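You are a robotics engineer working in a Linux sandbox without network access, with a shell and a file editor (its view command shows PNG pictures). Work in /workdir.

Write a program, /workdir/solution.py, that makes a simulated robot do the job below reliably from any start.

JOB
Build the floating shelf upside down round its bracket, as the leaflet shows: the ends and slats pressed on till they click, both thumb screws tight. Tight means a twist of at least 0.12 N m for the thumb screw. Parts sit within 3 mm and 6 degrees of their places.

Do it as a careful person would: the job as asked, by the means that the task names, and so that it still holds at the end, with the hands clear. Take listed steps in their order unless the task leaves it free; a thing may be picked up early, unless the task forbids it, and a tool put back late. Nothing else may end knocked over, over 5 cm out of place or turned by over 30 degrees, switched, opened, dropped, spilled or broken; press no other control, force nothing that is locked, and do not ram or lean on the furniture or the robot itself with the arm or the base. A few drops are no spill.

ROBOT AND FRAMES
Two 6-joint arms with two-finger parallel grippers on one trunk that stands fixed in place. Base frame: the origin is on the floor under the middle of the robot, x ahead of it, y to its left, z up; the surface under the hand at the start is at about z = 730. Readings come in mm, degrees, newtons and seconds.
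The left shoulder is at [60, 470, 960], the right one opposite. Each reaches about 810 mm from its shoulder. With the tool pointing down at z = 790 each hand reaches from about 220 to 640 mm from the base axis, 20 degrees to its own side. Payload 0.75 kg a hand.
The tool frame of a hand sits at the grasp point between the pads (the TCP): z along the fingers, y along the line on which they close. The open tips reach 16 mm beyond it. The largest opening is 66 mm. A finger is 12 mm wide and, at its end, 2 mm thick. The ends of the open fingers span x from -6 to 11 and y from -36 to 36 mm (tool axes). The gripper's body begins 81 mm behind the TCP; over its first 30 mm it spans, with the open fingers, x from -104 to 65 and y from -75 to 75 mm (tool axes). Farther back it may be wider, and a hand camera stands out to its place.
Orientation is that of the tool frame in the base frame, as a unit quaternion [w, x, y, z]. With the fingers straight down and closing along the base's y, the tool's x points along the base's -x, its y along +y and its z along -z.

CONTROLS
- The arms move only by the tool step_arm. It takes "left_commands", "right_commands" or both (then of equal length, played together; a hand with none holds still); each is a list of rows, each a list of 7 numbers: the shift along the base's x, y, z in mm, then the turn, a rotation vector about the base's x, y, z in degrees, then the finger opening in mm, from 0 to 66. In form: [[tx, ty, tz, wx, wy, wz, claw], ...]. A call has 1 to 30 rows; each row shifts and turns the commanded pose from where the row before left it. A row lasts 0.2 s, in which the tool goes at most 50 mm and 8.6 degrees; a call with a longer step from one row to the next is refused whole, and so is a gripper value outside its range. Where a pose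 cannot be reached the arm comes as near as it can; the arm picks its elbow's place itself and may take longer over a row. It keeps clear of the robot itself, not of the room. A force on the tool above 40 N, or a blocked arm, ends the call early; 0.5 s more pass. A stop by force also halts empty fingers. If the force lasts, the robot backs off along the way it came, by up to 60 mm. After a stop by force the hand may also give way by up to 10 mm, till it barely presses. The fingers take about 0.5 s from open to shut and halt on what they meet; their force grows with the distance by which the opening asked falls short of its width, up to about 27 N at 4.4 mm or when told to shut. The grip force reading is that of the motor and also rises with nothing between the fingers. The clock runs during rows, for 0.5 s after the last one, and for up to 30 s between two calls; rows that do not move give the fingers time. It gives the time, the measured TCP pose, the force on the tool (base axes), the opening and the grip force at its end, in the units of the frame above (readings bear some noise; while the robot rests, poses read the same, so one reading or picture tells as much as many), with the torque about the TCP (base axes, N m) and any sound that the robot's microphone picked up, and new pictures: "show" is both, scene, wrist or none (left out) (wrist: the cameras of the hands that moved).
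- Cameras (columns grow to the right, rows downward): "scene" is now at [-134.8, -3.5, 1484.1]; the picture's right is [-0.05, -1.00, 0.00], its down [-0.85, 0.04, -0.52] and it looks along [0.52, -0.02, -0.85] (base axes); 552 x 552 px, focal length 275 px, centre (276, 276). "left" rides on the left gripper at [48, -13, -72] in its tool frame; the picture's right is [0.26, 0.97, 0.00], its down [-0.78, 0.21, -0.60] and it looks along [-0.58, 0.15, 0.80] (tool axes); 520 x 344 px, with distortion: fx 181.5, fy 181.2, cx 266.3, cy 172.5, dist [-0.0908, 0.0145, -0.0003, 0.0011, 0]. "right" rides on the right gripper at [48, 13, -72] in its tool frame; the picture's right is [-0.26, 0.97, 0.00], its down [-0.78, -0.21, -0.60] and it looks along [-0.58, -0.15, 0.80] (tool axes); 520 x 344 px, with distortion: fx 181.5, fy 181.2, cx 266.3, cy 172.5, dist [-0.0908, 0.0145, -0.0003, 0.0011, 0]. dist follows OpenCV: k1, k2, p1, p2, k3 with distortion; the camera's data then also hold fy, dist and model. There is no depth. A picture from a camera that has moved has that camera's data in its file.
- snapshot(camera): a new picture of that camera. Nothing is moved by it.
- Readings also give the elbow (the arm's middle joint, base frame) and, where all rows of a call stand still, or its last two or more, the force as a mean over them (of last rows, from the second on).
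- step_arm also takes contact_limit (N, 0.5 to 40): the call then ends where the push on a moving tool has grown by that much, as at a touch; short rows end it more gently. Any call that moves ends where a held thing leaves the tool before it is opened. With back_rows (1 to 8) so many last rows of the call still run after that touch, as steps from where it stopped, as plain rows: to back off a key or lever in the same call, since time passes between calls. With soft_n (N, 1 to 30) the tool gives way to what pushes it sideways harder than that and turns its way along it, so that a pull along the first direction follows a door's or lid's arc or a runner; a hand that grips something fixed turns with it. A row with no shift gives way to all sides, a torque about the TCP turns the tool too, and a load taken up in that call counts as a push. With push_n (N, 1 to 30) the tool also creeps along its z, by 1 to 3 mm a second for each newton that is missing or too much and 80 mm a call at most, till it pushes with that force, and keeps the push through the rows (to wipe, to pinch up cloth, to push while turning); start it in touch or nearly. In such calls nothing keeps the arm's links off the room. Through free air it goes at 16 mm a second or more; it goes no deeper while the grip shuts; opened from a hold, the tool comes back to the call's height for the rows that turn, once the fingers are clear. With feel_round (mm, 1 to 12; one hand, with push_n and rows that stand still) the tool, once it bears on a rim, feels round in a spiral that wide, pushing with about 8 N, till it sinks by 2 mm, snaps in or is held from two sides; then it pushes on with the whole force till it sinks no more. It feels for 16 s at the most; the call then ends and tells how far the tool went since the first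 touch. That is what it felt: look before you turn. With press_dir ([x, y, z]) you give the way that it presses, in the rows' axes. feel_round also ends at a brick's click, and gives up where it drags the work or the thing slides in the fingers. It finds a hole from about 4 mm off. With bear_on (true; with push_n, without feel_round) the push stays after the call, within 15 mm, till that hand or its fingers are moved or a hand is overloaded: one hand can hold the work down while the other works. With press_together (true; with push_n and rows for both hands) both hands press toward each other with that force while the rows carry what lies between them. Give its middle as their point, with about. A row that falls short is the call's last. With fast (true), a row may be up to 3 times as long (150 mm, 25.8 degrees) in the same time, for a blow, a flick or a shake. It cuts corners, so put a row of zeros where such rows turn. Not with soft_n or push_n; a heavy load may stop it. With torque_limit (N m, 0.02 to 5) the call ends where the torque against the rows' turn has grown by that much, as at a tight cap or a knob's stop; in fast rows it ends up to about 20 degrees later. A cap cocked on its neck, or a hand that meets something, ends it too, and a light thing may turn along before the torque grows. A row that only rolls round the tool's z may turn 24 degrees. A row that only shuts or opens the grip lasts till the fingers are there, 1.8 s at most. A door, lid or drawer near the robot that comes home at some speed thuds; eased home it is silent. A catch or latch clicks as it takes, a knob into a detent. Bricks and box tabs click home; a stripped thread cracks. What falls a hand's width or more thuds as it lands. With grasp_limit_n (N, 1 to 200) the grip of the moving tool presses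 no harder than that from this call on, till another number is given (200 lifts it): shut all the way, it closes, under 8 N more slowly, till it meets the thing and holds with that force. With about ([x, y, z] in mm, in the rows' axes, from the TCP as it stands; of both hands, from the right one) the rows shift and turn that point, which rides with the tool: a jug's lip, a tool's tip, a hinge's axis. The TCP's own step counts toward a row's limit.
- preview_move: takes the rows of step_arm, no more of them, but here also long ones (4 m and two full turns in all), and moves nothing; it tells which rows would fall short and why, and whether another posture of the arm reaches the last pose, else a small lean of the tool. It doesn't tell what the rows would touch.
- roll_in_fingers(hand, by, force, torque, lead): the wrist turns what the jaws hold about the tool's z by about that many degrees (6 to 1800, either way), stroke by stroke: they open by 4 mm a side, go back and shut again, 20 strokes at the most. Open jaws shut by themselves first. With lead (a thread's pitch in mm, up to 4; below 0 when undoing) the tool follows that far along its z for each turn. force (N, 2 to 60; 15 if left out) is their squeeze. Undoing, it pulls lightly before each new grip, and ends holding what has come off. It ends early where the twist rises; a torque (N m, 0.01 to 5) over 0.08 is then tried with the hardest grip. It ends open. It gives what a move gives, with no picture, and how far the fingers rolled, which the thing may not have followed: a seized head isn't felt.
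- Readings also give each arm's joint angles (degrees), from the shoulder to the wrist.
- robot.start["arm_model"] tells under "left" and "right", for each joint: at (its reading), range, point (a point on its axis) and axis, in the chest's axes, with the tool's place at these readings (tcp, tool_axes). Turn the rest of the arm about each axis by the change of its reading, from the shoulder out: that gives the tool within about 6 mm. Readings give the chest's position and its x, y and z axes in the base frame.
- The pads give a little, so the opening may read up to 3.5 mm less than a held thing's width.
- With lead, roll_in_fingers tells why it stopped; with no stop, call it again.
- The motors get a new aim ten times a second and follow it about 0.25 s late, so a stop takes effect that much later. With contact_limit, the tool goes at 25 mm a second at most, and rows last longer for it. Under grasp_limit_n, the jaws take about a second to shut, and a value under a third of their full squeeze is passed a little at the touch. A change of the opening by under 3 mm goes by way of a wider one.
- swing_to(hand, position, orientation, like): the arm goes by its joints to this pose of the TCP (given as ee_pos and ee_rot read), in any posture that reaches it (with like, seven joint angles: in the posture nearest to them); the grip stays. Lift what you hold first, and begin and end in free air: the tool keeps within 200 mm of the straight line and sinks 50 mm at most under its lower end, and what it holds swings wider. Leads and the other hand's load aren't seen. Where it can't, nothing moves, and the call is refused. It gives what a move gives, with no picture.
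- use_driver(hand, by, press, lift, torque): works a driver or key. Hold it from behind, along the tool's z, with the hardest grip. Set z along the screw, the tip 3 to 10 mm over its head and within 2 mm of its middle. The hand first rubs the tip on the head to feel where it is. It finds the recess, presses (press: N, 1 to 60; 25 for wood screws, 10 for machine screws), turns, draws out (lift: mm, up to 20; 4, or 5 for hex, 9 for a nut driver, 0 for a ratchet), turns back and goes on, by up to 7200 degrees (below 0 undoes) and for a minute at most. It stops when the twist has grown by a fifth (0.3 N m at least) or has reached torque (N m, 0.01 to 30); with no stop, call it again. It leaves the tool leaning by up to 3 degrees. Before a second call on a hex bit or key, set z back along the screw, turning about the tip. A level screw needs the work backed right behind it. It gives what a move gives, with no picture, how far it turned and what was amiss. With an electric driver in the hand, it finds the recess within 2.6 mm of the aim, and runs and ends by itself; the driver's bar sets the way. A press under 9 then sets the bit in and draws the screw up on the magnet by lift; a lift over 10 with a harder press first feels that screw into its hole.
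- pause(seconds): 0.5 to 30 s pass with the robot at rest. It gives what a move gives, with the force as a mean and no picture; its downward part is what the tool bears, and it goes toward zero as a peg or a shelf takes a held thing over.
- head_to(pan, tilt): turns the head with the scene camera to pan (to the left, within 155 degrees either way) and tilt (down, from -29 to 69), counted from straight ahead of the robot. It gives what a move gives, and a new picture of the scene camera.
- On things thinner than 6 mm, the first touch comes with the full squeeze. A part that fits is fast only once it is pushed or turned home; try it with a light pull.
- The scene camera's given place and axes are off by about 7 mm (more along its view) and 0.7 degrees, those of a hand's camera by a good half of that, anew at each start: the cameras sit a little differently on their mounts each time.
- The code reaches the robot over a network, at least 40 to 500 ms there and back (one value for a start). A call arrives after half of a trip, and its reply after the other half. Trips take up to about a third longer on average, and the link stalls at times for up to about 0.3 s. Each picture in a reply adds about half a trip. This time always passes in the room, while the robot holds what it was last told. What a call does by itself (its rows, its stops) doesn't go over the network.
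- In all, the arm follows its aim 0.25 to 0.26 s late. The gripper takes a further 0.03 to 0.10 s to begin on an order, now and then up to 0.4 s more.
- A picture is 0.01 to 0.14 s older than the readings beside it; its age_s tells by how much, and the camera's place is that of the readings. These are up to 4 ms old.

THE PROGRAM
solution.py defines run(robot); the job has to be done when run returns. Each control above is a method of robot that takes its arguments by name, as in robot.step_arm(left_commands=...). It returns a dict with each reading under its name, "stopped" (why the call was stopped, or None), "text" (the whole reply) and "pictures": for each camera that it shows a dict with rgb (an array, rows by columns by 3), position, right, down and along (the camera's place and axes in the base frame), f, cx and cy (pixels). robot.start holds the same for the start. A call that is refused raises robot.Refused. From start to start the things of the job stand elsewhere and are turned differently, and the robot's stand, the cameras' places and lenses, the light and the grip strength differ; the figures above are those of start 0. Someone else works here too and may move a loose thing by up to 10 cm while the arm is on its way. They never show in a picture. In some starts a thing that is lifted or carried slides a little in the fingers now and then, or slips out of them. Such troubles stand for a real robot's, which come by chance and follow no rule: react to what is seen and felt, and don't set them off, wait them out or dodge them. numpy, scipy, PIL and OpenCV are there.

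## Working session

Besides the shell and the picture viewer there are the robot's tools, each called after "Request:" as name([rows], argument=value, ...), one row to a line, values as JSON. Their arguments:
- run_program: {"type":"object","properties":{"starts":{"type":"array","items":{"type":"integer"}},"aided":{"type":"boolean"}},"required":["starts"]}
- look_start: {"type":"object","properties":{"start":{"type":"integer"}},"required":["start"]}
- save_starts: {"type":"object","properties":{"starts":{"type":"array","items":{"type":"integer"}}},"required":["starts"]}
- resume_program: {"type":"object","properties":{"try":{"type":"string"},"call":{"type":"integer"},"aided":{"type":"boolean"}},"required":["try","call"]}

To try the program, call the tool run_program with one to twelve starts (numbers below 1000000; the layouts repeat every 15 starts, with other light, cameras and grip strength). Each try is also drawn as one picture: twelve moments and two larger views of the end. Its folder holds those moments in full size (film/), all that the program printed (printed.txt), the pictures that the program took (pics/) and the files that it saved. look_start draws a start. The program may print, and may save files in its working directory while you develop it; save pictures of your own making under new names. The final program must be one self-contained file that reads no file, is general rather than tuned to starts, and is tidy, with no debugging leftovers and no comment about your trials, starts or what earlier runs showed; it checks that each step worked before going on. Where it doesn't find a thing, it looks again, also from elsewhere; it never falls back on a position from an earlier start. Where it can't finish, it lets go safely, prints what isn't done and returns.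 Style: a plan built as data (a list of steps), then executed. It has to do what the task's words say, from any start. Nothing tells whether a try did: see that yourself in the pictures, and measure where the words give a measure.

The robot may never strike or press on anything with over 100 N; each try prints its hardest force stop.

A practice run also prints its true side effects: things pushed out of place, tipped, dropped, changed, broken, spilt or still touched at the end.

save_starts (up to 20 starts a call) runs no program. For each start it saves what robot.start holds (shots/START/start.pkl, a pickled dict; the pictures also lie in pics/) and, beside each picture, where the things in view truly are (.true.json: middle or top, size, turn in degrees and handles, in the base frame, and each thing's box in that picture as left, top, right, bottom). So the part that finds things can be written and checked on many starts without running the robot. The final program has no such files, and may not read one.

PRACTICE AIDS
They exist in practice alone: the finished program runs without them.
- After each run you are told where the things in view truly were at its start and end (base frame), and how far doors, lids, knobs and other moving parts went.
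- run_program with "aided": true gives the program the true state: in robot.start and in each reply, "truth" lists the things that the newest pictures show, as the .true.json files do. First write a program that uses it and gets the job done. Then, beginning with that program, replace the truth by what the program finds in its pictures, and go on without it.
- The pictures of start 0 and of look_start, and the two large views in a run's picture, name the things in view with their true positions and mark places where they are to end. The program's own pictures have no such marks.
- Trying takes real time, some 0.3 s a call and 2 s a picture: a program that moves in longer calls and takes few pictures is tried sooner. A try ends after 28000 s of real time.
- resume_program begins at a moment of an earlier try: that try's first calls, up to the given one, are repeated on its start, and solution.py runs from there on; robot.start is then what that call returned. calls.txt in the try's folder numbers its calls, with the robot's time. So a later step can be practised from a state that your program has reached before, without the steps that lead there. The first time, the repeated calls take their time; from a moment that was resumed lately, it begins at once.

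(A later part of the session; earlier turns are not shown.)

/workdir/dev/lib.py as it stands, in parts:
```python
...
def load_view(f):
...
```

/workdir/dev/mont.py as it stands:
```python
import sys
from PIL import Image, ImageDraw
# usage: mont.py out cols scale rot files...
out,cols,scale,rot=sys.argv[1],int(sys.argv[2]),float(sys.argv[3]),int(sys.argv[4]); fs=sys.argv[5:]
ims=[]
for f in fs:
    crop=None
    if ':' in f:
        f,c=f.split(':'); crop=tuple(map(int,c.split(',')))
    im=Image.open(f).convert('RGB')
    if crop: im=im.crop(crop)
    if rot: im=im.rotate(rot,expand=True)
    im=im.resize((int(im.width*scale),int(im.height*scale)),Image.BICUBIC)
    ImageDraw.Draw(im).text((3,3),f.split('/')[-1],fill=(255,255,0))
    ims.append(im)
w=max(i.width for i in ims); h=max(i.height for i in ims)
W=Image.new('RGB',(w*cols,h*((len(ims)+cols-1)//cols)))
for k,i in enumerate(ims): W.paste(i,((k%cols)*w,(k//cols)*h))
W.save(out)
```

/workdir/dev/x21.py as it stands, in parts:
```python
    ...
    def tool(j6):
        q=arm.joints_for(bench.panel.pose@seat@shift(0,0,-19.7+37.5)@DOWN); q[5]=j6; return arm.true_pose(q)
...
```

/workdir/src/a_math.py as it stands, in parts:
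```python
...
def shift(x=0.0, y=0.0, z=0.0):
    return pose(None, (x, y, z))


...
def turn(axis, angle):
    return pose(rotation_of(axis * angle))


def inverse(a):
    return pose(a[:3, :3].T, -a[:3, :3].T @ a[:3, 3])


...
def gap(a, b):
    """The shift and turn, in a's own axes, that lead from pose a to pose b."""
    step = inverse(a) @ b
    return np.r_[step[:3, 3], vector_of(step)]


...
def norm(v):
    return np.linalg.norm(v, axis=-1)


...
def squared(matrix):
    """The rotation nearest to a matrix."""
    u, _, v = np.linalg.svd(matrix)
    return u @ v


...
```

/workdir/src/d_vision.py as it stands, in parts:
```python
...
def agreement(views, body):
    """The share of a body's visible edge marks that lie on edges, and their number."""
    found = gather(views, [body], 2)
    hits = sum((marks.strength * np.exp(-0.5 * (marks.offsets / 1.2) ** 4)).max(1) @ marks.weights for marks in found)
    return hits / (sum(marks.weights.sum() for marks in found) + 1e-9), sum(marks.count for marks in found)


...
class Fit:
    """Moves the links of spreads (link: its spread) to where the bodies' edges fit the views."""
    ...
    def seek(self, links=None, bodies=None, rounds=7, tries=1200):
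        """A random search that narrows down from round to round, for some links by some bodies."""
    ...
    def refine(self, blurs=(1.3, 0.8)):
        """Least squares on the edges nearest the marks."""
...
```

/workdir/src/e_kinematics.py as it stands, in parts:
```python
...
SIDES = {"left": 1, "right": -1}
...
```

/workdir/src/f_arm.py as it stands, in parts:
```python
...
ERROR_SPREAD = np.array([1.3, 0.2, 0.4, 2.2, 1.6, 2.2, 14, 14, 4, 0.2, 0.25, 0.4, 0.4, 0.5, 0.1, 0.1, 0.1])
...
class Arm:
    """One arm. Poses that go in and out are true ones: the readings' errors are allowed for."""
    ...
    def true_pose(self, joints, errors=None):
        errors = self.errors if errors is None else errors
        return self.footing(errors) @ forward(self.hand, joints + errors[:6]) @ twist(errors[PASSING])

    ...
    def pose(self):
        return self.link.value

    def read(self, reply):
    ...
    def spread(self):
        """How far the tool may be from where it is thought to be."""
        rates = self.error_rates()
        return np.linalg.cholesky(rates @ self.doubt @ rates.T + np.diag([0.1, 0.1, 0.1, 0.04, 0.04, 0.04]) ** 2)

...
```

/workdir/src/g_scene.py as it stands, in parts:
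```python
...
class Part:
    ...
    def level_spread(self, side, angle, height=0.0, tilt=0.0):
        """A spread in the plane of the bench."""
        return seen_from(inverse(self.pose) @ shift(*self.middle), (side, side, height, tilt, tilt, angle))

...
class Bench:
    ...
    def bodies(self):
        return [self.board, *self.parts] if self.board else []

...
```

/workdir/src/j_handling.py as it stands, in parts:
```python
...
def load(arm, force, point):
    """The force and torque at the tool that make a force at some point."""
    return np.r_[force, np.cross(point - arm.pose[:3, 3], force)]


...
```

Request:
run_program(starts=[106,107,108,110,112,114,115,116,118,119], aided=true)

```text
start 106: the program ran to its end; ended at 73 s after 57 calls; force stops 0; side effects: none; picture: runs/037_start106/film.png
truly, at the start (base frame, mm): notched rib middle [415.0, 118.0, 757.0], turned 180.0 degrees; notched rib middle [324.0, 368.0, 757.0], turned -90.0 degrees; notched rib middle [305.0, 402.0, 757.0], turned -91.0 degrees; long spar middle [425.0, 265.0, 755.0], turned 0.0 degrees; wall bracket middle [323.0, 50.0, 754.0], turned -90.0 degrees; shelf end piece middle [318.0, 329.0, 758.0], turned -90.0 degrees; shelf end piece middle [465.0, 395.0, 758.0], turned -88.0 degrees; plain slat middle [425.0, -288.0, 754.0], turned 0.0 degrees; drilled slat middle [425.0, -198.0, 754.0], turned 0.0 degrees; thumb screw middle [414.0, 232.0, 754.0], turned 92.0 degrees; thumb screw middle [513.0, 439.0, 754.0], turned -55.0 degrees; floating shelf parts board middle [425.0, 50.0, 746.0], turned -90.0 degrees; shelf top panel middle [524.0, 50.0, 763.0], turned -90.0 degrees; floating shelf leaflet middle [752.0, 94.0, 863.0], turned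 -96.0 degrees
truly, at the end (base frame, mm): notched rib middle [415.0, 118.0, 757.0], turned 180.0 degrees; notched rib middle [324.0, 368.0, 757.0], turned -90.0 degrees; notched rib middle [305.0, 402.0, 757.0], turned -91.0 degrees; long spar middle [425.0, 265.0, 755.0], turned 0.0 degrees; wall bracket middle [323.0, 50.0, 754.0], turned -90.0 degrees; shelf end piece middle [318.0, 329.0, 758.0], turned -90.0 degrees; shelf end piece middle [465.0, 395.0, 758.0], turned -88.0 degrees; plain slat middle [425.0, -288.0, 754.0], turned 0.0 degrees; drilled slat middle [425.0, -198.0, 754.0], turned 0.0 degrees; thumb screw middle [414.0, 232.0, 754.0], turned 92.0 degrees; thumb screw middle [513.0, 439.0, 754.0], turned -55.0 degrees; floating shelf parts board middle [425.0, 50.0, 746.0], turned -90.0 degrees; finial collar middle [520.0, -525.0, 735.0], turned -90.0 degrees; round foot middle [520.0, -445.0, 739.0], turned -90.0 degrees; ball bead middle [520.0, -615.0, 744.0], turned -90.0 degrees; shelf top panel middle [524.0, 50.0, 763.0], turned -90.0 degrees

start 107: the program ran to its end; ended at 83 s after 57 calls; force stops 0; side effects: none; picture: runs/037_start107/film.png
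truly, at the start (base frame, mm): notched rib middle [370.0, 270.0, 757.0], turned -87.0 degrees; notched rib middle [374.0, 318.0, 757.0], turned -90.0 degrees; notched rib middle [378.0, 366.0, 757.0], turned -93.0 degrees; long spar middle [443.0, 221.0, 755.0], turned -178.0 degrees; wall bracket middle [373.0, 0.0, 754.0], turned -90.0 degrees; shelf end piece middle [515.0, 285.0, 758.0], turned -92.0 degrees; shelf end piece middle [555.0, 358.0, 758.0], turned 32.0 degrees; plain slat middle [475.0, -338.0, 754.0], turned 0.0 degrees; drilled slat middle [475.0, -248.0, 754.0], turned 0.0 degrees; thumb screw middle [484.0, 104.0, 754.0], turned -85.0 degrees; thumb screw middle [619.0, 295.0, 758.0], turned -90.0 degrees; floating shelf parts board middle [475.0, 0.0, 746.0], turned -90.0 degrees; shelf top panel middle [574.0, 0.0, 763.0], turned -90.0 degrees
truly, at the end (base frame, mm): notched rib middle [370.0, 270.0, 757.0], turned -87.0 degrees; notched rib middle [374.0, 318.0, 757.0], turned -90.0 degrees; notched rib middle [378.0, 366.0, 757.0], turned -93.0 degrees; long spar middle [443.0, 221.0, 755.0], turned -178.0 degrees; wall bracket middle [373.0, 0.0, 754.0], turned -90.0 degrees; shelf end piece middle [515.0, 285.0, 758.0], turned -92.0 degrees; shelf end piece middle [555.0, 358.0, 758.0], turned 32.0 degrees; plain slat middle [475.0, -338.0, 754.0], turned 0.0 degrees; drilled slat middle [475.0, -248.0, 754.0], turned 0.0 degrees; thumb screw middle [484.0, 104.0, 754.0], turned -85.0 degrees; thumb screw middle [619.0, 295.0, 758.0], turned -90.0 degrees; floating shelf parts board middle [475.0, 0.0, 746.0], turned -90.0 degrees; round foot middle [570.0, -495.0, 739.0], turned -90.0 degrees; shelf top panel middle [574.0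, 0.0, 763.0], turned -90.0 degrees; finial collar middle [570.0, -575.0, 735.0], turned -90.0 degrees; ball bead middle [570.0, -665.0, 744.0], turned -90.0 degrees

start 108: the program ran to its end; ended at 72 s after 57 calls; force stops 0; side effects: none; picture: runs/037_start108/film.png
truly, at the start (base frame, mm): notched rib middle [370.0, 270.0, 757.0], turned -87.0 degrees; notched rib middle [466.0, 103.0, 757.0], turned 16.0 degrees; notched rib middle [409.0, 355.0, 757.0], turned 148.0 degrees; long spar middle [451.0, 219.0, 755.0], turned 180.0 degrees; wall bracket middle [373.0, 0.0, 754.0], turned -90.0 degrees; shelf end piece middle [515.0, 285.0, 758.0], turned -92.0 degrees; shelf end piece middle [555.0, 369.0, 758.0], turned 36.0 degrees; plain slat middle [475.0, -338.0, 754.0], turned 0.0 degrees; drilled slat middle [475.0, -248.0, 754.0], turned 0.0 degrees; thumb screw middle [450.0, 179.0, 754.0], turned 173.0 degrees; thumb screw middle [659.0, 238.0, 743.0], turned 8.0 degrees; floating shelf parts board middle [475.0, 0.0, 746.0], turned -90.0 degrees; shelf top panel middle [574.0, 0.0, 763.0], turned -90.0 degrees
truly, at the end (base frame, mm): notched rib middle [370.0, 270.0, 757.0], turned -87.0 degrees; notched rib middle [466.0, 103.0, 757.0], turned 16.0 degrees; notched rib middle [409.0, 355.0, 757.0], turned 148.0 degrees; long spar middle [451.0, 219.0, 755.0], turned 180.0 degrees; wall bracket middle [373.0, 0.0, 754.0], turned -90.0 degrees; shelf end piece middle [515.0, 285.0, 758.0], turned -92.0 degrees; shelf end piece middle [555.0, 369.0, 758.0], turned 36.0 degrees; plain slat middle [475.0, -338.0, 754.0], turned 0.0 degrees; drilled slat middle [475.0, -248.0, 754.0], turned 0.0 degrees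; thumb screw middle [450.0, 179.0, 754.0], turned 173.0 degrees; thumb screw middle [659.0, 238.0, 743.0], turned 8.0 degrees; floating shelf parts board middle [475.0, 0.0, 746.0], turned -90.0 degrees; round foot middle [570.0, -495.0, 739.0], turned -90.0 degrees; finial collar middle [570.0, -575.0, 735.0], turned -90.0 degrees; shelf top panel middle [574.0, 0.0, 763.0], turned -90.0 degrees; ball bead middle [570.0, -665.0, 744.0], turned -90.0 degrees

start 110: the program ran to its end; ended at 95 s after 57 calls; force stops 0; side effects: none; picture: runs/037_start110/film.png
truly, at the start (base frame, mm): notched rib middle [474.0, 41.0, 757.0], turned -162.0 degrees; notched rib middle [280.0, 69.0, 736.0], turned -119.0 degrees; notched rib middle [391.0, 353.0, 757.0], turned 86.0 degrees; long spar middle [475.0, 215.0, 755.0], turned 0.0 degrees; wall bracket middle [373.0, 0.0, 754.0], turned -90.0 degrees; shelf end piece middle [515.0, 285.0, 758.0], turned -92.0 degrees; shelf end piece middle [515.0, 345.0, 758.0], turned -88.0 degrees; plain slat middle [475.0, -338.0, 754.0], turned 0.0 degrees; drilled slat middle [475.0, -248.0, 754.0], turned 0.0 degrees; thumb screw middle [465.0, 405.0, 743.0], turned -159.0 degrees; thumb screw middle [656.0, 198.0, 745.0], turned 4.0 degrees; floating shelf parts board middle [475.0, 0.0, 746.0], turned -90.0 degrees; shelf top panel middle [574.0, 0.0, 763.0], turned -90.0 degrees
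truly, at the end (base frame, mm): notched rib middle [474.0, 41.0, 757.0], turned -162.0 degrees; notched rib middle [280.0, 69.0, 736.0], turned -119.0 degrees; notched rib middle [391.0, 353.0, 757.0], turned 86.0 degrees; long spar middle [475.0, 215.0, 755.0], turned 0.0 degrees; wall bracket middle [373.0, 0.0, 754.0], turned -90.0 degrees; shelf end piece middle [515.0, 285.0, 758.0], turned -92.0 degrees; shelf end piece middle [515.0, 345.0, 758.0], turned -88.0 degrees; plain slat middle [475.0, -338.0, 754.0], turned 0.0 degrees; drilled slat middle [475.0, -248.0, 754.0], turned 0.0 degrees; thumb screw middle [465.0, 405.0, 743.0], turned -159.0 degrees; thumb screw middle [656.0, 198.0, 745.0], turned 4.0 degrees; floating shelf parts board middle [475.0, 0.0, 746.0], turned -90.0 degrees; round foot middle [570.0, -495.0, 739.0], turned -90.0 degrees; finial collar middle [570.0, -575.0, 735.0], turned -90.0 degrees; shelf top panel middle [574.0, 0.0, 763.0], turned -90.0 degrees; ball bead middle [570.0, -665.0, 744.0], turned -90.0 degrees

start 112: the program ran to its end; ended at 75 s after 57 calls; force stops 0; side effects: none; picture: runs/037_start112/film.png
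truly, at the start (base frame, mm): notched rib middle [381.0, 175.0, 757.0], turned 118.0 degrees; notched rib middle [371.0, 240.0, 757.0], turned 89.0 degrees; notched rib middle [404.0, 278.0, 757.0], turned -92.0 degrees; long spar middle [475.0, 115.0, 755.0], turned 0.0 degrees; wall bracket middle [376.0, -70.0, 754.0], turned -93.0 degrees; shelf end piece middle [547.0, 161.0, 758.0], turned 86.0 degrees; shelf end piece middle [515.0, 245.0, 758.0], turned -88.0 degrees; plain slat middle [475.0, -438.0, 754.0], turned 0.0 degrees; drilled slat middle [475.0, -348.0, 754.0], turned 0.0 degrees; thumb screw middle [655.0, 235.0, 743.0], turned 12.0 degrees; thumb screw middle [645.0, 294.0, 754.0], turned 131.0 degrees; floating shelf parts board middle [475.0, -100.0, 746.0], turned -90.0 degrees; shelf top panel middle [574.0, -100.0, 763.0], turned -90.0 degrees
truly, at the end (base frame, mm): notched rib middle [381.0, 175.0, 757.0], turned 118.0 degrees; notched rib middle [371.0, 240.0, 757.0], turned 89.0 degrees; notched rib middle [404.0, 278.0, 757.0], turned -92.0 degrees; long spar middle [475.0, 115.0, 755.0], turned 0.0 degrees; wall bracket middle [376.0, -70.0, 754.0], turned -93.0 degrees; shelf end piece middle [547.0, 161.0, 758.0], turned 86.0 degrees; shelf end piece middle [515.0, 245.0, 758.0], turned -88.0 degrees; plain slat middle [475.0, -438.0, 754.0], turned 0.0 degrees; drilled slat middle [475.0, -348.0, 754.0], turned 0.0 degrees; thumb screw middle [645.0, 294.0, 754.0], turned 131.0 degrees; floating shelf parts board middle [475.0, -100.0, 746.0], turned -90.0 degrees; round foot middle [570.0, -595.0, 739.0], turned -90.0 degrees; finial collar middle [570.0, -675.0, 735.0], turned -90.0 degrees; shelf top panel middle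 [574.0, -100.0, 763.0], turned -90.0 degrees; tapered stem middle [660.0, -595.0, 741.0], turned -90.0 degrees

start 114: the program ran to its end; ended at 77 s after 57 calls; force stops 0; side effects: none; picture: runs/037_start114/film.png
truly, at the start (base frame, mm): notched rib middle [311.0, 85.0, 757.0], turned 92.0 degrees; notched rib middle [324.0, 218.0, 757.0], turned -90.0 degrees; notched rib middle [555.0, 297.0, 757.0], turned 93.0 degrees; long spar middle [425.0, 115.0, 755.0], turned 0.0 degrees; wall bracket middle [323.0, -100.0, 754.0], turned -90.0 degrees; shelf end piece middle [415.0, -144.0, 758.0], turned -157.0 degrees; shelf end piece middle [474.0, 195.0, 758.0], turned -76.0 degrees; plain slat middle [425.0, -438.0, 754.0], turned 0.0 degrees; drilled slat middle [425.0, -348.0, 754.0], turned 0.0 degrees; thumb screw middle [609.0, 181.0, 745.0], turned 46.0 degrees; thumb screw middle [604.0, 126.0, 745.0], turned 119.0 degrees; floating shelf parts board middle [425.0, -100.0, 746.0], turned -90.0 degrees; shelf top panel middle [524.0, -100.0, 763.0], turned -90.0 degrees
truly, at the end (base frame, mm): notched rib middle [311.0, 85.0, 757.0], turned 92.0 degrees; notched rib middle [324.0, 218.0, 757.0], turned -90.0 degrees; notched rib middle [555.0, 297.0, 757.0], turned 93.0 degrees; long spar middle [425.0, 115.0, 755.0], turned 0.0 degrees; wall bracket middle [323.0, -100.0, 754.0], turned -90.0 degrees; shelf end piece middle [415.0, -144.0, 758.0], turned -157.0 degrees; shelf end piece middle [474.0, 195.0, 758.0], turned -76.0 degrees; plain slat middle [425.0, -438.0, 754.0], turned 0.0 degrees; drilled slat middle [425.0, -348.0, 754.0], turned 0.0 degrees; thumb screw middle [609.0, 181.0, 745.0],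 turned 46.0 degrees; thumb screw middle [604.0, 126.0, 745.0], turned 119.0 degrees; floating shelf parts board middle [425.0, -100.0, 746.0], turned -90.0 degrees; round foot middle [520.0, -595.0, 739.0], turned -90.0 degrees; finial collar middle [520.0, -675.0, 735.0], turned -90.0 degrees; shelf top panel middle [524.0, -100.0, 763.0], turned -90.0 degrees; tapered stem middle [610.0, -595.0, 741.0], turned -90.0 degrees

start 115: the program ran to its end; ended at 81 s after 57 calls; force stops 0; side effects: none; picture: runs/037_start115/film.png
truly, at the start (base frame, mm): notched rib middle [370.0, 270.0, 757.0], turned -87.0 degrees; notched rib middle [349.0, 185.0, 757.0], turned 91.0 degrees; notched rib middle [378.0, 366.0, 757.0], turned -93.0 degrees; long spar middle [475.0, 215.0, 755.0], turned 0.0 degrees; wall bracket middle [441.0, -4.0, 751.0], turned -90.0 degrees; shelf end piece middle [490.0, 253.0, 758.0], turned -102.0 degrees; shelf end piece middle [515.0, 345.0, 758.0], turned -88.0 degrees; plain slat middle [475.0, -338.0, 754.0], turned 0.0 degrees; drilled slat middle [475.0, -248.0, 754.0], turned 0.0 degrees; thumb screw middle [696.0, 369.0, 745.0], turned 42.0 degrees; thumb screw middle [329.0, 146.0, 754.0], turned -98.0 degrees; floating shelf parts board middle [475.0, 0.0, 746.0], turned -90.0 degrees; shelf top panel middle [574.0, 0.0, 763.0], turned -90.0 degrees
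truly, at the end (base frame, mm): notched rib middle [370.0, 270.0, 757.0], turned -87.0 degrees; notched rib middle [349.0, 185.0, 757.0], turned 91.0 degrees; notched rib middle [378.0, 366.0, 757.0], turned -93.0 degrees; long spar middle [475.0, 215.0, 755.0], turned 0.0 degrees; wall bracket middle [441.0, -4.0, 751.0], turned -90.0 degrees; shelf end piece middle [490.0, 253.0, 758.0], turned -102.0 degrees; shelf end piece middle [515.0, 345.0, 758.0], turned -88.0 degrees; plain slat middle [475.0, -338.0, 754.0], turned 0.0 degrees; drilled slat middle [475.0, -248.0, 754.0], turned 0.0 degrees; thumb screw middle [696.0, 369.0, 745.0], turned 42.0 degrees; thumb screw middle [329.0, 146.0, 754.0], turned -98.0 degrees; floating shelf parts board middle [475.0, 0.0, 746.0], turned -90.0 degrees; shelf top panel middle [574.0, 0.0, 763.0], turned -90.0 degrees; round foot middle [570.0, -495.0, 739.0], turned -90.0 degrees; finial collar middle [570.0, -575.0, 735.0], turned -90.0 degrees; ball bead middle [570.0, -665.0, 744.0], turned -90.0 degrees

start 116: the program ran to its end; ended at 74 s after 57 calls; force stops 0; side effects: none; picture: runs/037_start116/film.png
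truly, at the start (base frame, mm): notched rib middle [320.0, 170.0, 757.0], turned -87.0 degrees; notched rib middle [324.0, 218.0, 757.0], turned -90.0 degrees; notched rib middle [482.0, 293.0, 757.0], turned -77.0 degrees; long spar middle [425.0, 115.0, 755.0], turned 0.0 degrees; wall bracket middle [323.0, -100.0, 754.0], turned -90.0 degrees; shelf end piece middle [465.0, 185.0, 758.0], turned -92.0 degrees; shelf end piece middle [465.0, 245.0, 758.0], turned -88.0 degrees; plain slat middle [425.0, -438.0, 754.0], turned 0.0 degrees; drilled slat middle [425.0, -348.0, 754.0], turned 0.0 degrees; thumb screw middle [649.0, 252.0, 745.0], turned -99.0 degrees; thumb screw middle [569.0, 195.0, 758.0], turned -90.0 degrees; floating shelf parts board middle [425.0, -100.0, 746.0], turned -90.0 degrees; shelf top panel middle [524.0, -100.0, 763.0], turned -90.0 degrees; floating shelf leaflet middle [748.0, -140.0, 863.0], turned -94.0 degrees
truly, at the end (base frame, mm): notched rib middle [320.0, 170.0, 757.0], turned -87.0 degrees; notched rib middle [324.0, 218.0, 757.0], turned -90.0 degrees; notched rib middle [482.0, 293.0, 757.0], turned -77.0 degrees; long spar middle [425.0, 115.0, 755.0], turned 0.0 degrees; wall bracket middle [323.0, -100.0, 754.0], turned -90.0 degrees; shelf end piece middle [465.0, 185.0, 758.0], turned -92.0 degrees; shelf end piece middle [465.0, 245.0, 758.0], turned -88.0 degrees; plain slat middle [425.0, -438.0, 754.0], turned 0.0 degrees; drilled slat middle [425.0, -348.0, 754.0], turned 0.0 degrees; thumb screw middle [649.0, 252.0, 745.0], turned -99.0 degrees; thumb screw middle [569.0, 195.0, 758.0], turned -90.0 degrees; floating shelf parts board middle [425.0, -100.0, 746.0], turned -90.0 degrees; round foot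 middle [520.0, -595.0, 739.0], turned -90.0 degrees; shelf top panel middle [524.0, -100.0, 763.0], turned -90.0 degrees; finial collar middle [520.0, -675.0, 735.0], turned -90.0 degrees; tapered stem middle [610.0, -595.0, 741.0], turned -90.0 degrees

start 118: the program ran to its end; ended at 71 s after 57 calls; force stops 0; side effects: none; picture: runs/037_start118/film.png
truly, at the start (base frame, mm): notched rib middle [304.0, 120.0, 757.0], turned 9.0 degrees; notched rib middle [322.0, 218.0, 757.0], turned 111.0 degrees; notched rib middle [378.0, 266.0, 757.0], turned -93.0 degrees; long spar middle [460.0, 56.0, 755.0], turned -94.0 degrees; wall bracket middle [373.0, -100.0, 754.0], turned -90.0 degrees; shelf end piece middle [525.0, 287.0, 758.0], turned -95.0 degrees; shelf end piece middle [547.0, 207.0, 758.0], turned 72.0 degrees; plain slat middle [475.0, -438.0, 754.0], turned 0.0 degrees; drilled slat middle [475.0, -348.0, 754.0], turned 0.0 degrees; thumb screw middle [638.0, 299.0, 754.0], turned -89.0 degrees; floating shelf parts board middle [475.0, -100.0, 746.0], turned -90.0 degrees; shelf top panel middle [574.0, -100.0, 763.0], turned -90.0 degrees
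truly, at the end (base frame, mm): notched rib middle [304.0, 120.0, 757.0], turned 9.0 degrees; notched rib middle [322.0, 218.0, 757.0], turned 111.0 degrees; notched rib middle [378.0, 266.0, 757.0], turned -93.0 degrees; long spar middle [460.0, 56.0, 755.0], turned -94.0 degrees; wall bracket middle [373.0, -100.0, 754.0], turned -90.0 degrees; shelf end piece middle [525.0, 287.0, 758.0], turned -95.0 degrees; shelf end piece middle [547.0, 207.0, 758.0], turned 72.0 degrees; plain slat middle [475.0, -438.0, 754.0], turned 0.0 degrees; drilled slat middle [475.0, -348.0, 754.0], turned 0.0 degrees; thumb screw middle [605.0, 148.0, 754.0], turned -9.0 degrees; thumb screw middle [638.0, 299.0, 754.0], turned -89.0 degrees; floating shelf parts board middle [475.0, -100.0, 746.0], turned -90.0 degrees; round foot middle [570.0, -595.0, 739.0], turned -90.0 degrees; shelf top panel middle [574.0, -100.0, 763.0], turned -90.0 degrees; finial collar middle [570.0, -675.0, 735.0], turned -90.0 degrees

start 119: the program ran to its end; ended at 96 s after 57 calls; force stops 0; side effects: none; picture: runs/037_start119/film.png
truly, at the start (base frame, mm): notched rib middle [326.0, 262.0, 757.0], turned -67.0 degrees; notched rib middle [231.0, 277.0, 736.0], turned -119.0 degrees; notched rib middle [339.0, 318.0, 757.0], turned 80.0 degrees; long spar middle [425.0, 165.0, 755.0], turned 0.0 degrees; wall bracket middle [323.0, -50.0, 754.0], turned -90.0 degrees; shelf end piece middle [433.0, 19.0, 758.0], turned 9.0 degrees; shelf end piece middle [453.0, 330.0, 758.0], turned -57.0 degrees; plain slat middle [425.0, -388.0, 754.0], turned 0.0 degrees; drilled slat middle [425.0, -298.0, 754.0], turned 0.0 degrees; thumb screw middle [554.0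, 210.0, 757.0], turned -107.0 degrees; thumb screw middle [399.0, 115.0, 754.0], turned 2.0 degrees; floating shelf parts board middle [425.0, -50.0, 746.0], turned -90.0 degrees; shelf top panel middle [524.0, -50.0, 763.0], turned -90.0 degrees
truly, at the end (base frame, mm): notched rib middle [326.0, 262.0, 757.0], turned -67.0 degrees; notched rib middle [231.0, 277.0, 736.0], turned -119.0 degrees; notched rib middle [339.0, 318.0, 757.0], turned 80.0 degrees; long spar middle [425.0, 165.0, 755.0], turned 0.0 degrees; wall bracket middle [323.0, -50.0, 754.0], turned -90.0 degrees; shelf end piece middle [433.0, 19.0, 758.0], turned 9.0 degrees; shelf end piece middle [453.0, 330.0, 758.0], turned -57.0 degrees; plain slat middle [425.0, -388.0, 754.0], turned 0.0 degrees; drilled slat middle [425.0, -298.0, 754.0], turned 0.0 degrees; thumb screw middle [554.0, 210.0, 757.0], turned -107.0 degrees; thumb screw middle [399.0, 115.0, 754.0], turned 2.0 degrees; floating shelf parts board middle [425.0, -50.0, 746.0], turned -90.0 degrees; round foot middle [520.0, -545.0, 739.0], turned -90.0 degrees; finial collar middle [520.0, -625.0, 735.0], turned -90.0 degrees; shelf top panel middle [524.0, -50.0, 763.0], turned -90.0 degrees; ball bead middle [520.0, -715.0, 744.0], turned -90.0 degrees
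```

```bash
cd /workdir; for d in runs/037*; do echo $d $(grep -o "P[0-9.]*/" $d/dev.txt | tr -d 'P/\n' | sed 's/0\./ ./g') $(grep -c Trace $d/dev.txt); done
```

```text
runs/037_start106 .81 .74 .73 .81 .64 .65 .72 .81 .74 .73 .75 .71 .00 .75 .85 .76 .76 .77 0
runs/037_start107 .83 .68 .72 .76 .69 .68 .73 .71 .81 .75 .73 .69 .00 .80 .83 .81 .79 .77 0
runs/037_start108 .77 .68 .74 .76 .67 .67 .74 .77 .72 .74 .67 .70 .00 .80 .85 .75 .75 .75 0
runs/037_start110 .79 .65 .71 .83 .71 .67 .74 .98 .85 .84 .75 .77 .00 .77 .79 .72 .70 .79 0
runs/037_start112 .64 .18 .23 .83 .73 .66 .79 .86 .78 .77 .79 .77 .00 .21 .32 .24 .42 .71 0
runs/037_start114 .81 .70 .74 .78 .70 .68 .75 .81 .62 .72 .74 .77 .00 .77 .84 .74 .81 .80 0
runs/037_start115 .75 .67 .69 .81 .70 .69 .81 .83 .74 .75 .72 .68 .00 .85 .83 .76 .73 .75 0
runs/037_start116 .78 .64 .67 .77 .72 .65 .76 .81 .75 .73 .79 .78 .00 .72 .78 .70 .74 .77 0
runs/037_start118 .86 .63 .76 .79 .73 .68 .81 .80 .00 .75 .75 .78 .00 .76 .55 .78 .80 .79 0
runs/037_start119 .77 .64 .66 .79 .73 .66 .74 .80 .69 .73 .84 .74 .00 .73 .84 .76 .77 .77 0
```

```bash
cd /workdir; head -5 runs/037_start112/dev.txt | cut -c1-200; tail -9 runs/037_start112/dev.txt | cut -c1-200; python dev/mont.py pics/a.png 2 1 0 runs/037_start112/v00[123].jpg runs/037_start112/v018.jpg; python - <<'E'
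exec(open('/workdir/dev/lib.py').read())
for f in sorted(glob.glob('runs/03[67]*/v00[14].pkl')):
    d=pickle.load(open(f,'rb')); s=SIDES[d['hand']]
    nom=pose(squared(np.array([[.26*s,.97,0],[-.78,.21*s,-.6],[-.58,.15*s,.8]]).T),(48,-13*s,-72)); v=load_view(f)
    print(f[9:],gap(nom,d['mount']).round(1),[round(agreement([v],b)[0],2) for b in v.fingers])
E
```

```text
[7 c4] scene [459.05 -107.93 739.] -0.17 [558.2 -114.33 739.] (np.float64(0.8053798765383141), 181)
[19 c13]  look 1 l 0.2s [-2.3 -9.5 1.3 0.5 -0.6 2.9] P0.64/254 B0.33/361 board:0.33/361[0.5 -1.8 0. 0. 0. -0.5]
[22 c15]  look 2 l 0.1s [0.2 -0.6 1.9 0.1 0.7 0.2] P0.18/410 B0.36/311 board:0.36/311[2.3 -0.2 0. 0. 0. -0.8]
[25 c17]  look 3 l 0.1s [0.3 0.6 0.4 0.1 0.2 0.1] P0.23/277 B0.38/260 board:0.38/260[-0.9 -3. 0. 0. 0. 0.2]
[37 c27]  look 4 r 0.2s [16.6 -13.8 -0.2 -0.2 1.4 -1.2] P0.83/265 B0.66/620 board:0.66/620[0.8 -0.4 0. 0. 0. 0.2]
[57 c43]  look 12 r 0.1s [-0.1 0.2 -0.4 -0.1 -0. -0.] P0.77/463 B0.71/357 
[63 c46]  look 13 l 0.1s [0.2 -0.3 0.2 0. 0. 0.1] P0.00/0 B0.28/333 
[65 c48]  look 14 l 0.1s [-0.1 0.6 0.2 -0.2 0.1 0.1] P0.21/234 B0.37/110 
[67 c50]  look 15 l 0.0s [0.9 0.2 0. -0.1 0.1 -0.2] P0.32/167 B0.32/166 
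[70 c52]  look 16 l 0.1s [-0.6 -0.1 -0.3 0. -0. 0.3] P0.24/481 B0.22/226 
[72 c54]  look 17 l 0.1s [-0.6 1.4 0.7 0. 0.1 0.1] P0.42/283 B0.32/325 
[74 c56]  look 18 l 0.1s [0.2 0.7 -1. -0.1 -0.1 -0.] P0.71/123 B0.30/443 
[74 c56] [-1.62 -0.07 0.21 1.27 -0.32 1.26 11.91 0.57 -0.21 -0.29 0.48 0.05 0.56 -0.45 -0.09 -0.03 -0.]
[74 c56] [-1.01 -0.03 -0.44 1.04 1.46 -2.98 -17.55 -9.44 -1.59 -0.01 0.04 -0. 0.01 -0.03 -0.01 0. -0.]
start4/v001.pkl [-0.6 -4.5 -1.   0.4  0.1  0.2] [np.float64(0.88), np.float64(0.92)]
start4/v004.pkl [-0.1 -2.7 -0.7  0.2  0.1 -0.2] [np.float64(0.86), np.float64(0.83)]
start8/v001.pkl [ 1.6  0.4 -4.  -0.1 -0.   0.6] [np.float64(0.95), np.float64(0.93)]
start8/v004.pkl [-3.6  0.5 -3.4 -0.1  0.1 -0.3] [np.float64(0.82), np.float64(0.84)]
start106/v001.pkl [-5.5 -2.3 -4.2  0.1 -0.   0.1] [np.float64(0.86), np.float64(0.92)]
start106/v004.pkl [-0.6  2.   2.7 -0.2 -0.5  0. ] [np.float64(0.93), np.float64(0.86)]
start107/v001.pkl [ 3.   1.1 -3.3  0.1  0.1  0.3] [np.float64(0.91), np.float64(0.89)]
start107/v004.pkl [-0.9 -0.4  2.9 -0.3 -0.2 -0.2] [np.float64(0.87), np.float64(0.83)]
start108/v001.pkl [-1.5  3.1  0.7  0.1 -0.2  0.2] [np.float64(0.91), np.float64(0.92)]
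start108/v004.pkl [-1.2 -0.3 -0.1  0.3 -0.4 -0.2] [np.float64(0.93), np.float64(0.83)]
start110/v001.pkl [-3.4 -1.7  2.5 -0.   0.1  0.3] [np.float64(0.86), np.float64(0.9)]
start110/v004.pkl [ 2.4 -0.3 -2.4  0.  -0.1 -0.2] [np.float64(0.88), np.float64(0.87)]
start112/v001.pkl [ 1.9 -1.8 -3.5 -0.1  0.2 -0. ] [np.float64(0.91), np.float64(0.92)]
start112/v004.pkl [ 1.2  1.9 -0.8  0.   0.  -0.2] [np.float64(0.81), np.float64(0.91)]
start114/v001.pkl [ 5.4 -2.8  2.2 -0.1  0.3 -0. ] [np.float64(0.84), np.float64(0.97)]
start114/v004.pkl [-1.6 -1.6  1.3  0.  -0.  -0.5] [np.float64(0.82), np.float64(0.75)]
start115/v001.pkl [-2.5  4.4  0.2 -0.1  0.2  0.2] [np.float64(0.9), np.float64(0.93)]
start115/v004.pkl [-2.1 -0.5 -0.  -0.1  0.2  0.1] [np.float64(0.91), np.float64(0.87)]
start116/v001.pkl [-1.7 -1.  -4.8  0.4  0.1  0.4] [np.float64(0.75), np.float64(0.88)]
start116/v004.pkl [-2.2  1.9  2.7 -0.1 -0.3 -0.3] [np.float64(0.8), np.float64(0.86)]
start118/v001.pkl [-2.6 -0.9  7.6  0.1  0.2 -0.1] [np.float64(0.91), np.float64(0.89)]
start118/v004.pkl [-3.3 -4.8 -7.8  0.1 -0.4 -0.5] [np.float64(0.88), np.float64(0.87)]
start119/v001.pkl [-2.5 -1.7 -3.7  0.3 -0.2  0.1] [np.float64(0.79), np.float64(0.84)]
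start119/v004.pkl [-0.3 -1.4  0.3  0.1 -0.1  0.3] [np.float64(0.83), np.float64(0.84)]
```

View /workdir/pics/a.png

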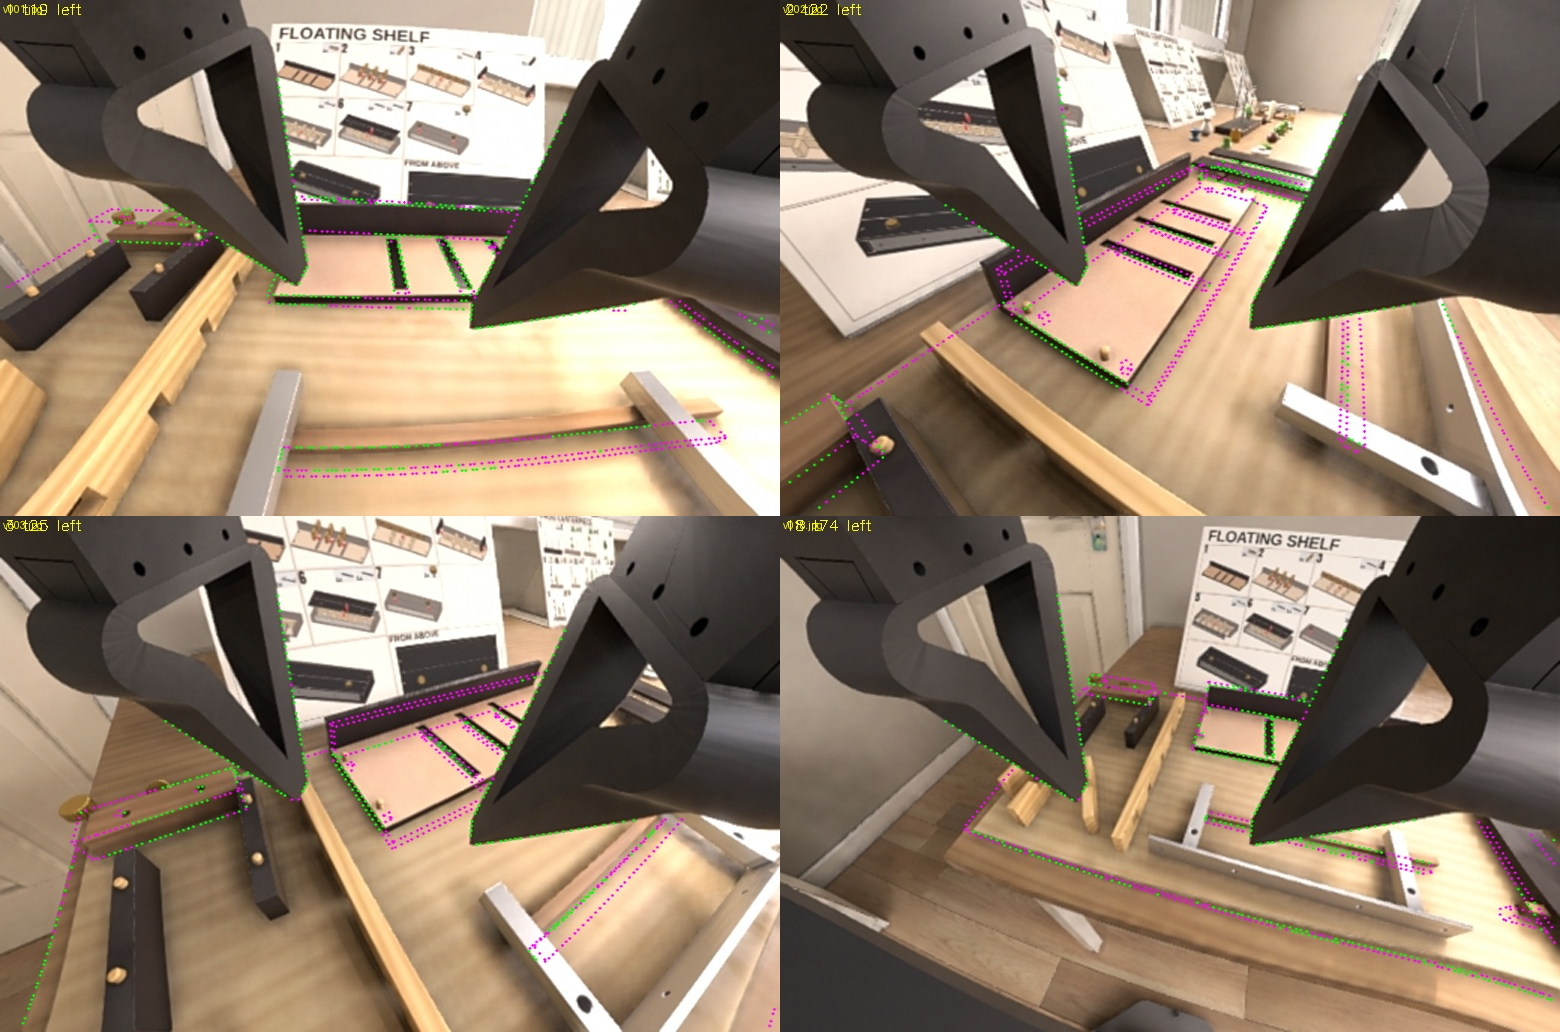

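```bash
cd /workdir; cat > dev/t.py <<'E'
exec(open('/workdir/dev/lib.py').read())
import collections
res=collections.Counter(); rng=np.random.default_rng(0)
for run in sorted(glob.glob('runs/03[67]*')):
    last=load_view(run+'/v012.pkl'); l=[x for x in open(run+'/dev.txt')][0]; nums=[float(x) for x in re.findall(r'-?\d+\.\d*',l)]
    B0=shift(*nums[:3])@turn(Z,nums[3]); P0=load_view(run+'/v001.pkl').d['old'][0]
    for n in range(1,7):
        v=load_view(run+'/v%03d.pkl'%n); d=v.d; arm=Arm.__new__(Arm); arm.hand=d['hand']; arm.joints=d['joints']; arm.errors=np.zeros(17); arm.doubt=np.diag(ERROR_SPREAD**2)
        good=d['tool'] if not ('112' in run and n<4) else None
        board,panel=v.bodies[:2]
        for mode in ('panel','both','joint'):
          for rep in range(2):
            g=shift(*rng.normal(size=2)*5*rep); board.link.value=g@B0; panel.link.value=g@P0; v.tool.value=arm.true_pose(arm.joints)
            fit=Fit([v],[board,panel],{v.tool:arm.spread(),board.link:board.level_spread(3,.7)})
            if mode=='joint': fit.seek()
            else: fit.seek([v.tool],[panel] if mode=='panel' else None); fit.seek([board.link],[board])
            fit.refine(); a=agreement([v],panel)[0]
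            bad=a<.55 if good is None else norm(gap(inverse(d['parts'][0][1])@good,inverse(panel.pose)@v.pose@inverse(d['mount']))[:3])>4
            if good is None: bad=agreement([v],board)[0]<.45
            res[mode,(n-1)%3]+=int(bad)
print(sorted(res.items()))
E
export OMP_NUM_THREADS=1 OPENBLAS_NUM_THREADS=1; time python dev/t.py
```

```text
[(('both', 0), 4), (('both', 1), 8), (('both', 2), 9), (('joint', 0), 3), (('joint', 1), 4), (('joint', 2), 2), (('panel', 0), 4), (('panel', 1), 6), (('panel', 2), 4)]
real	1m40.034s
user	1m2.185s
sys	0m32.373s
```

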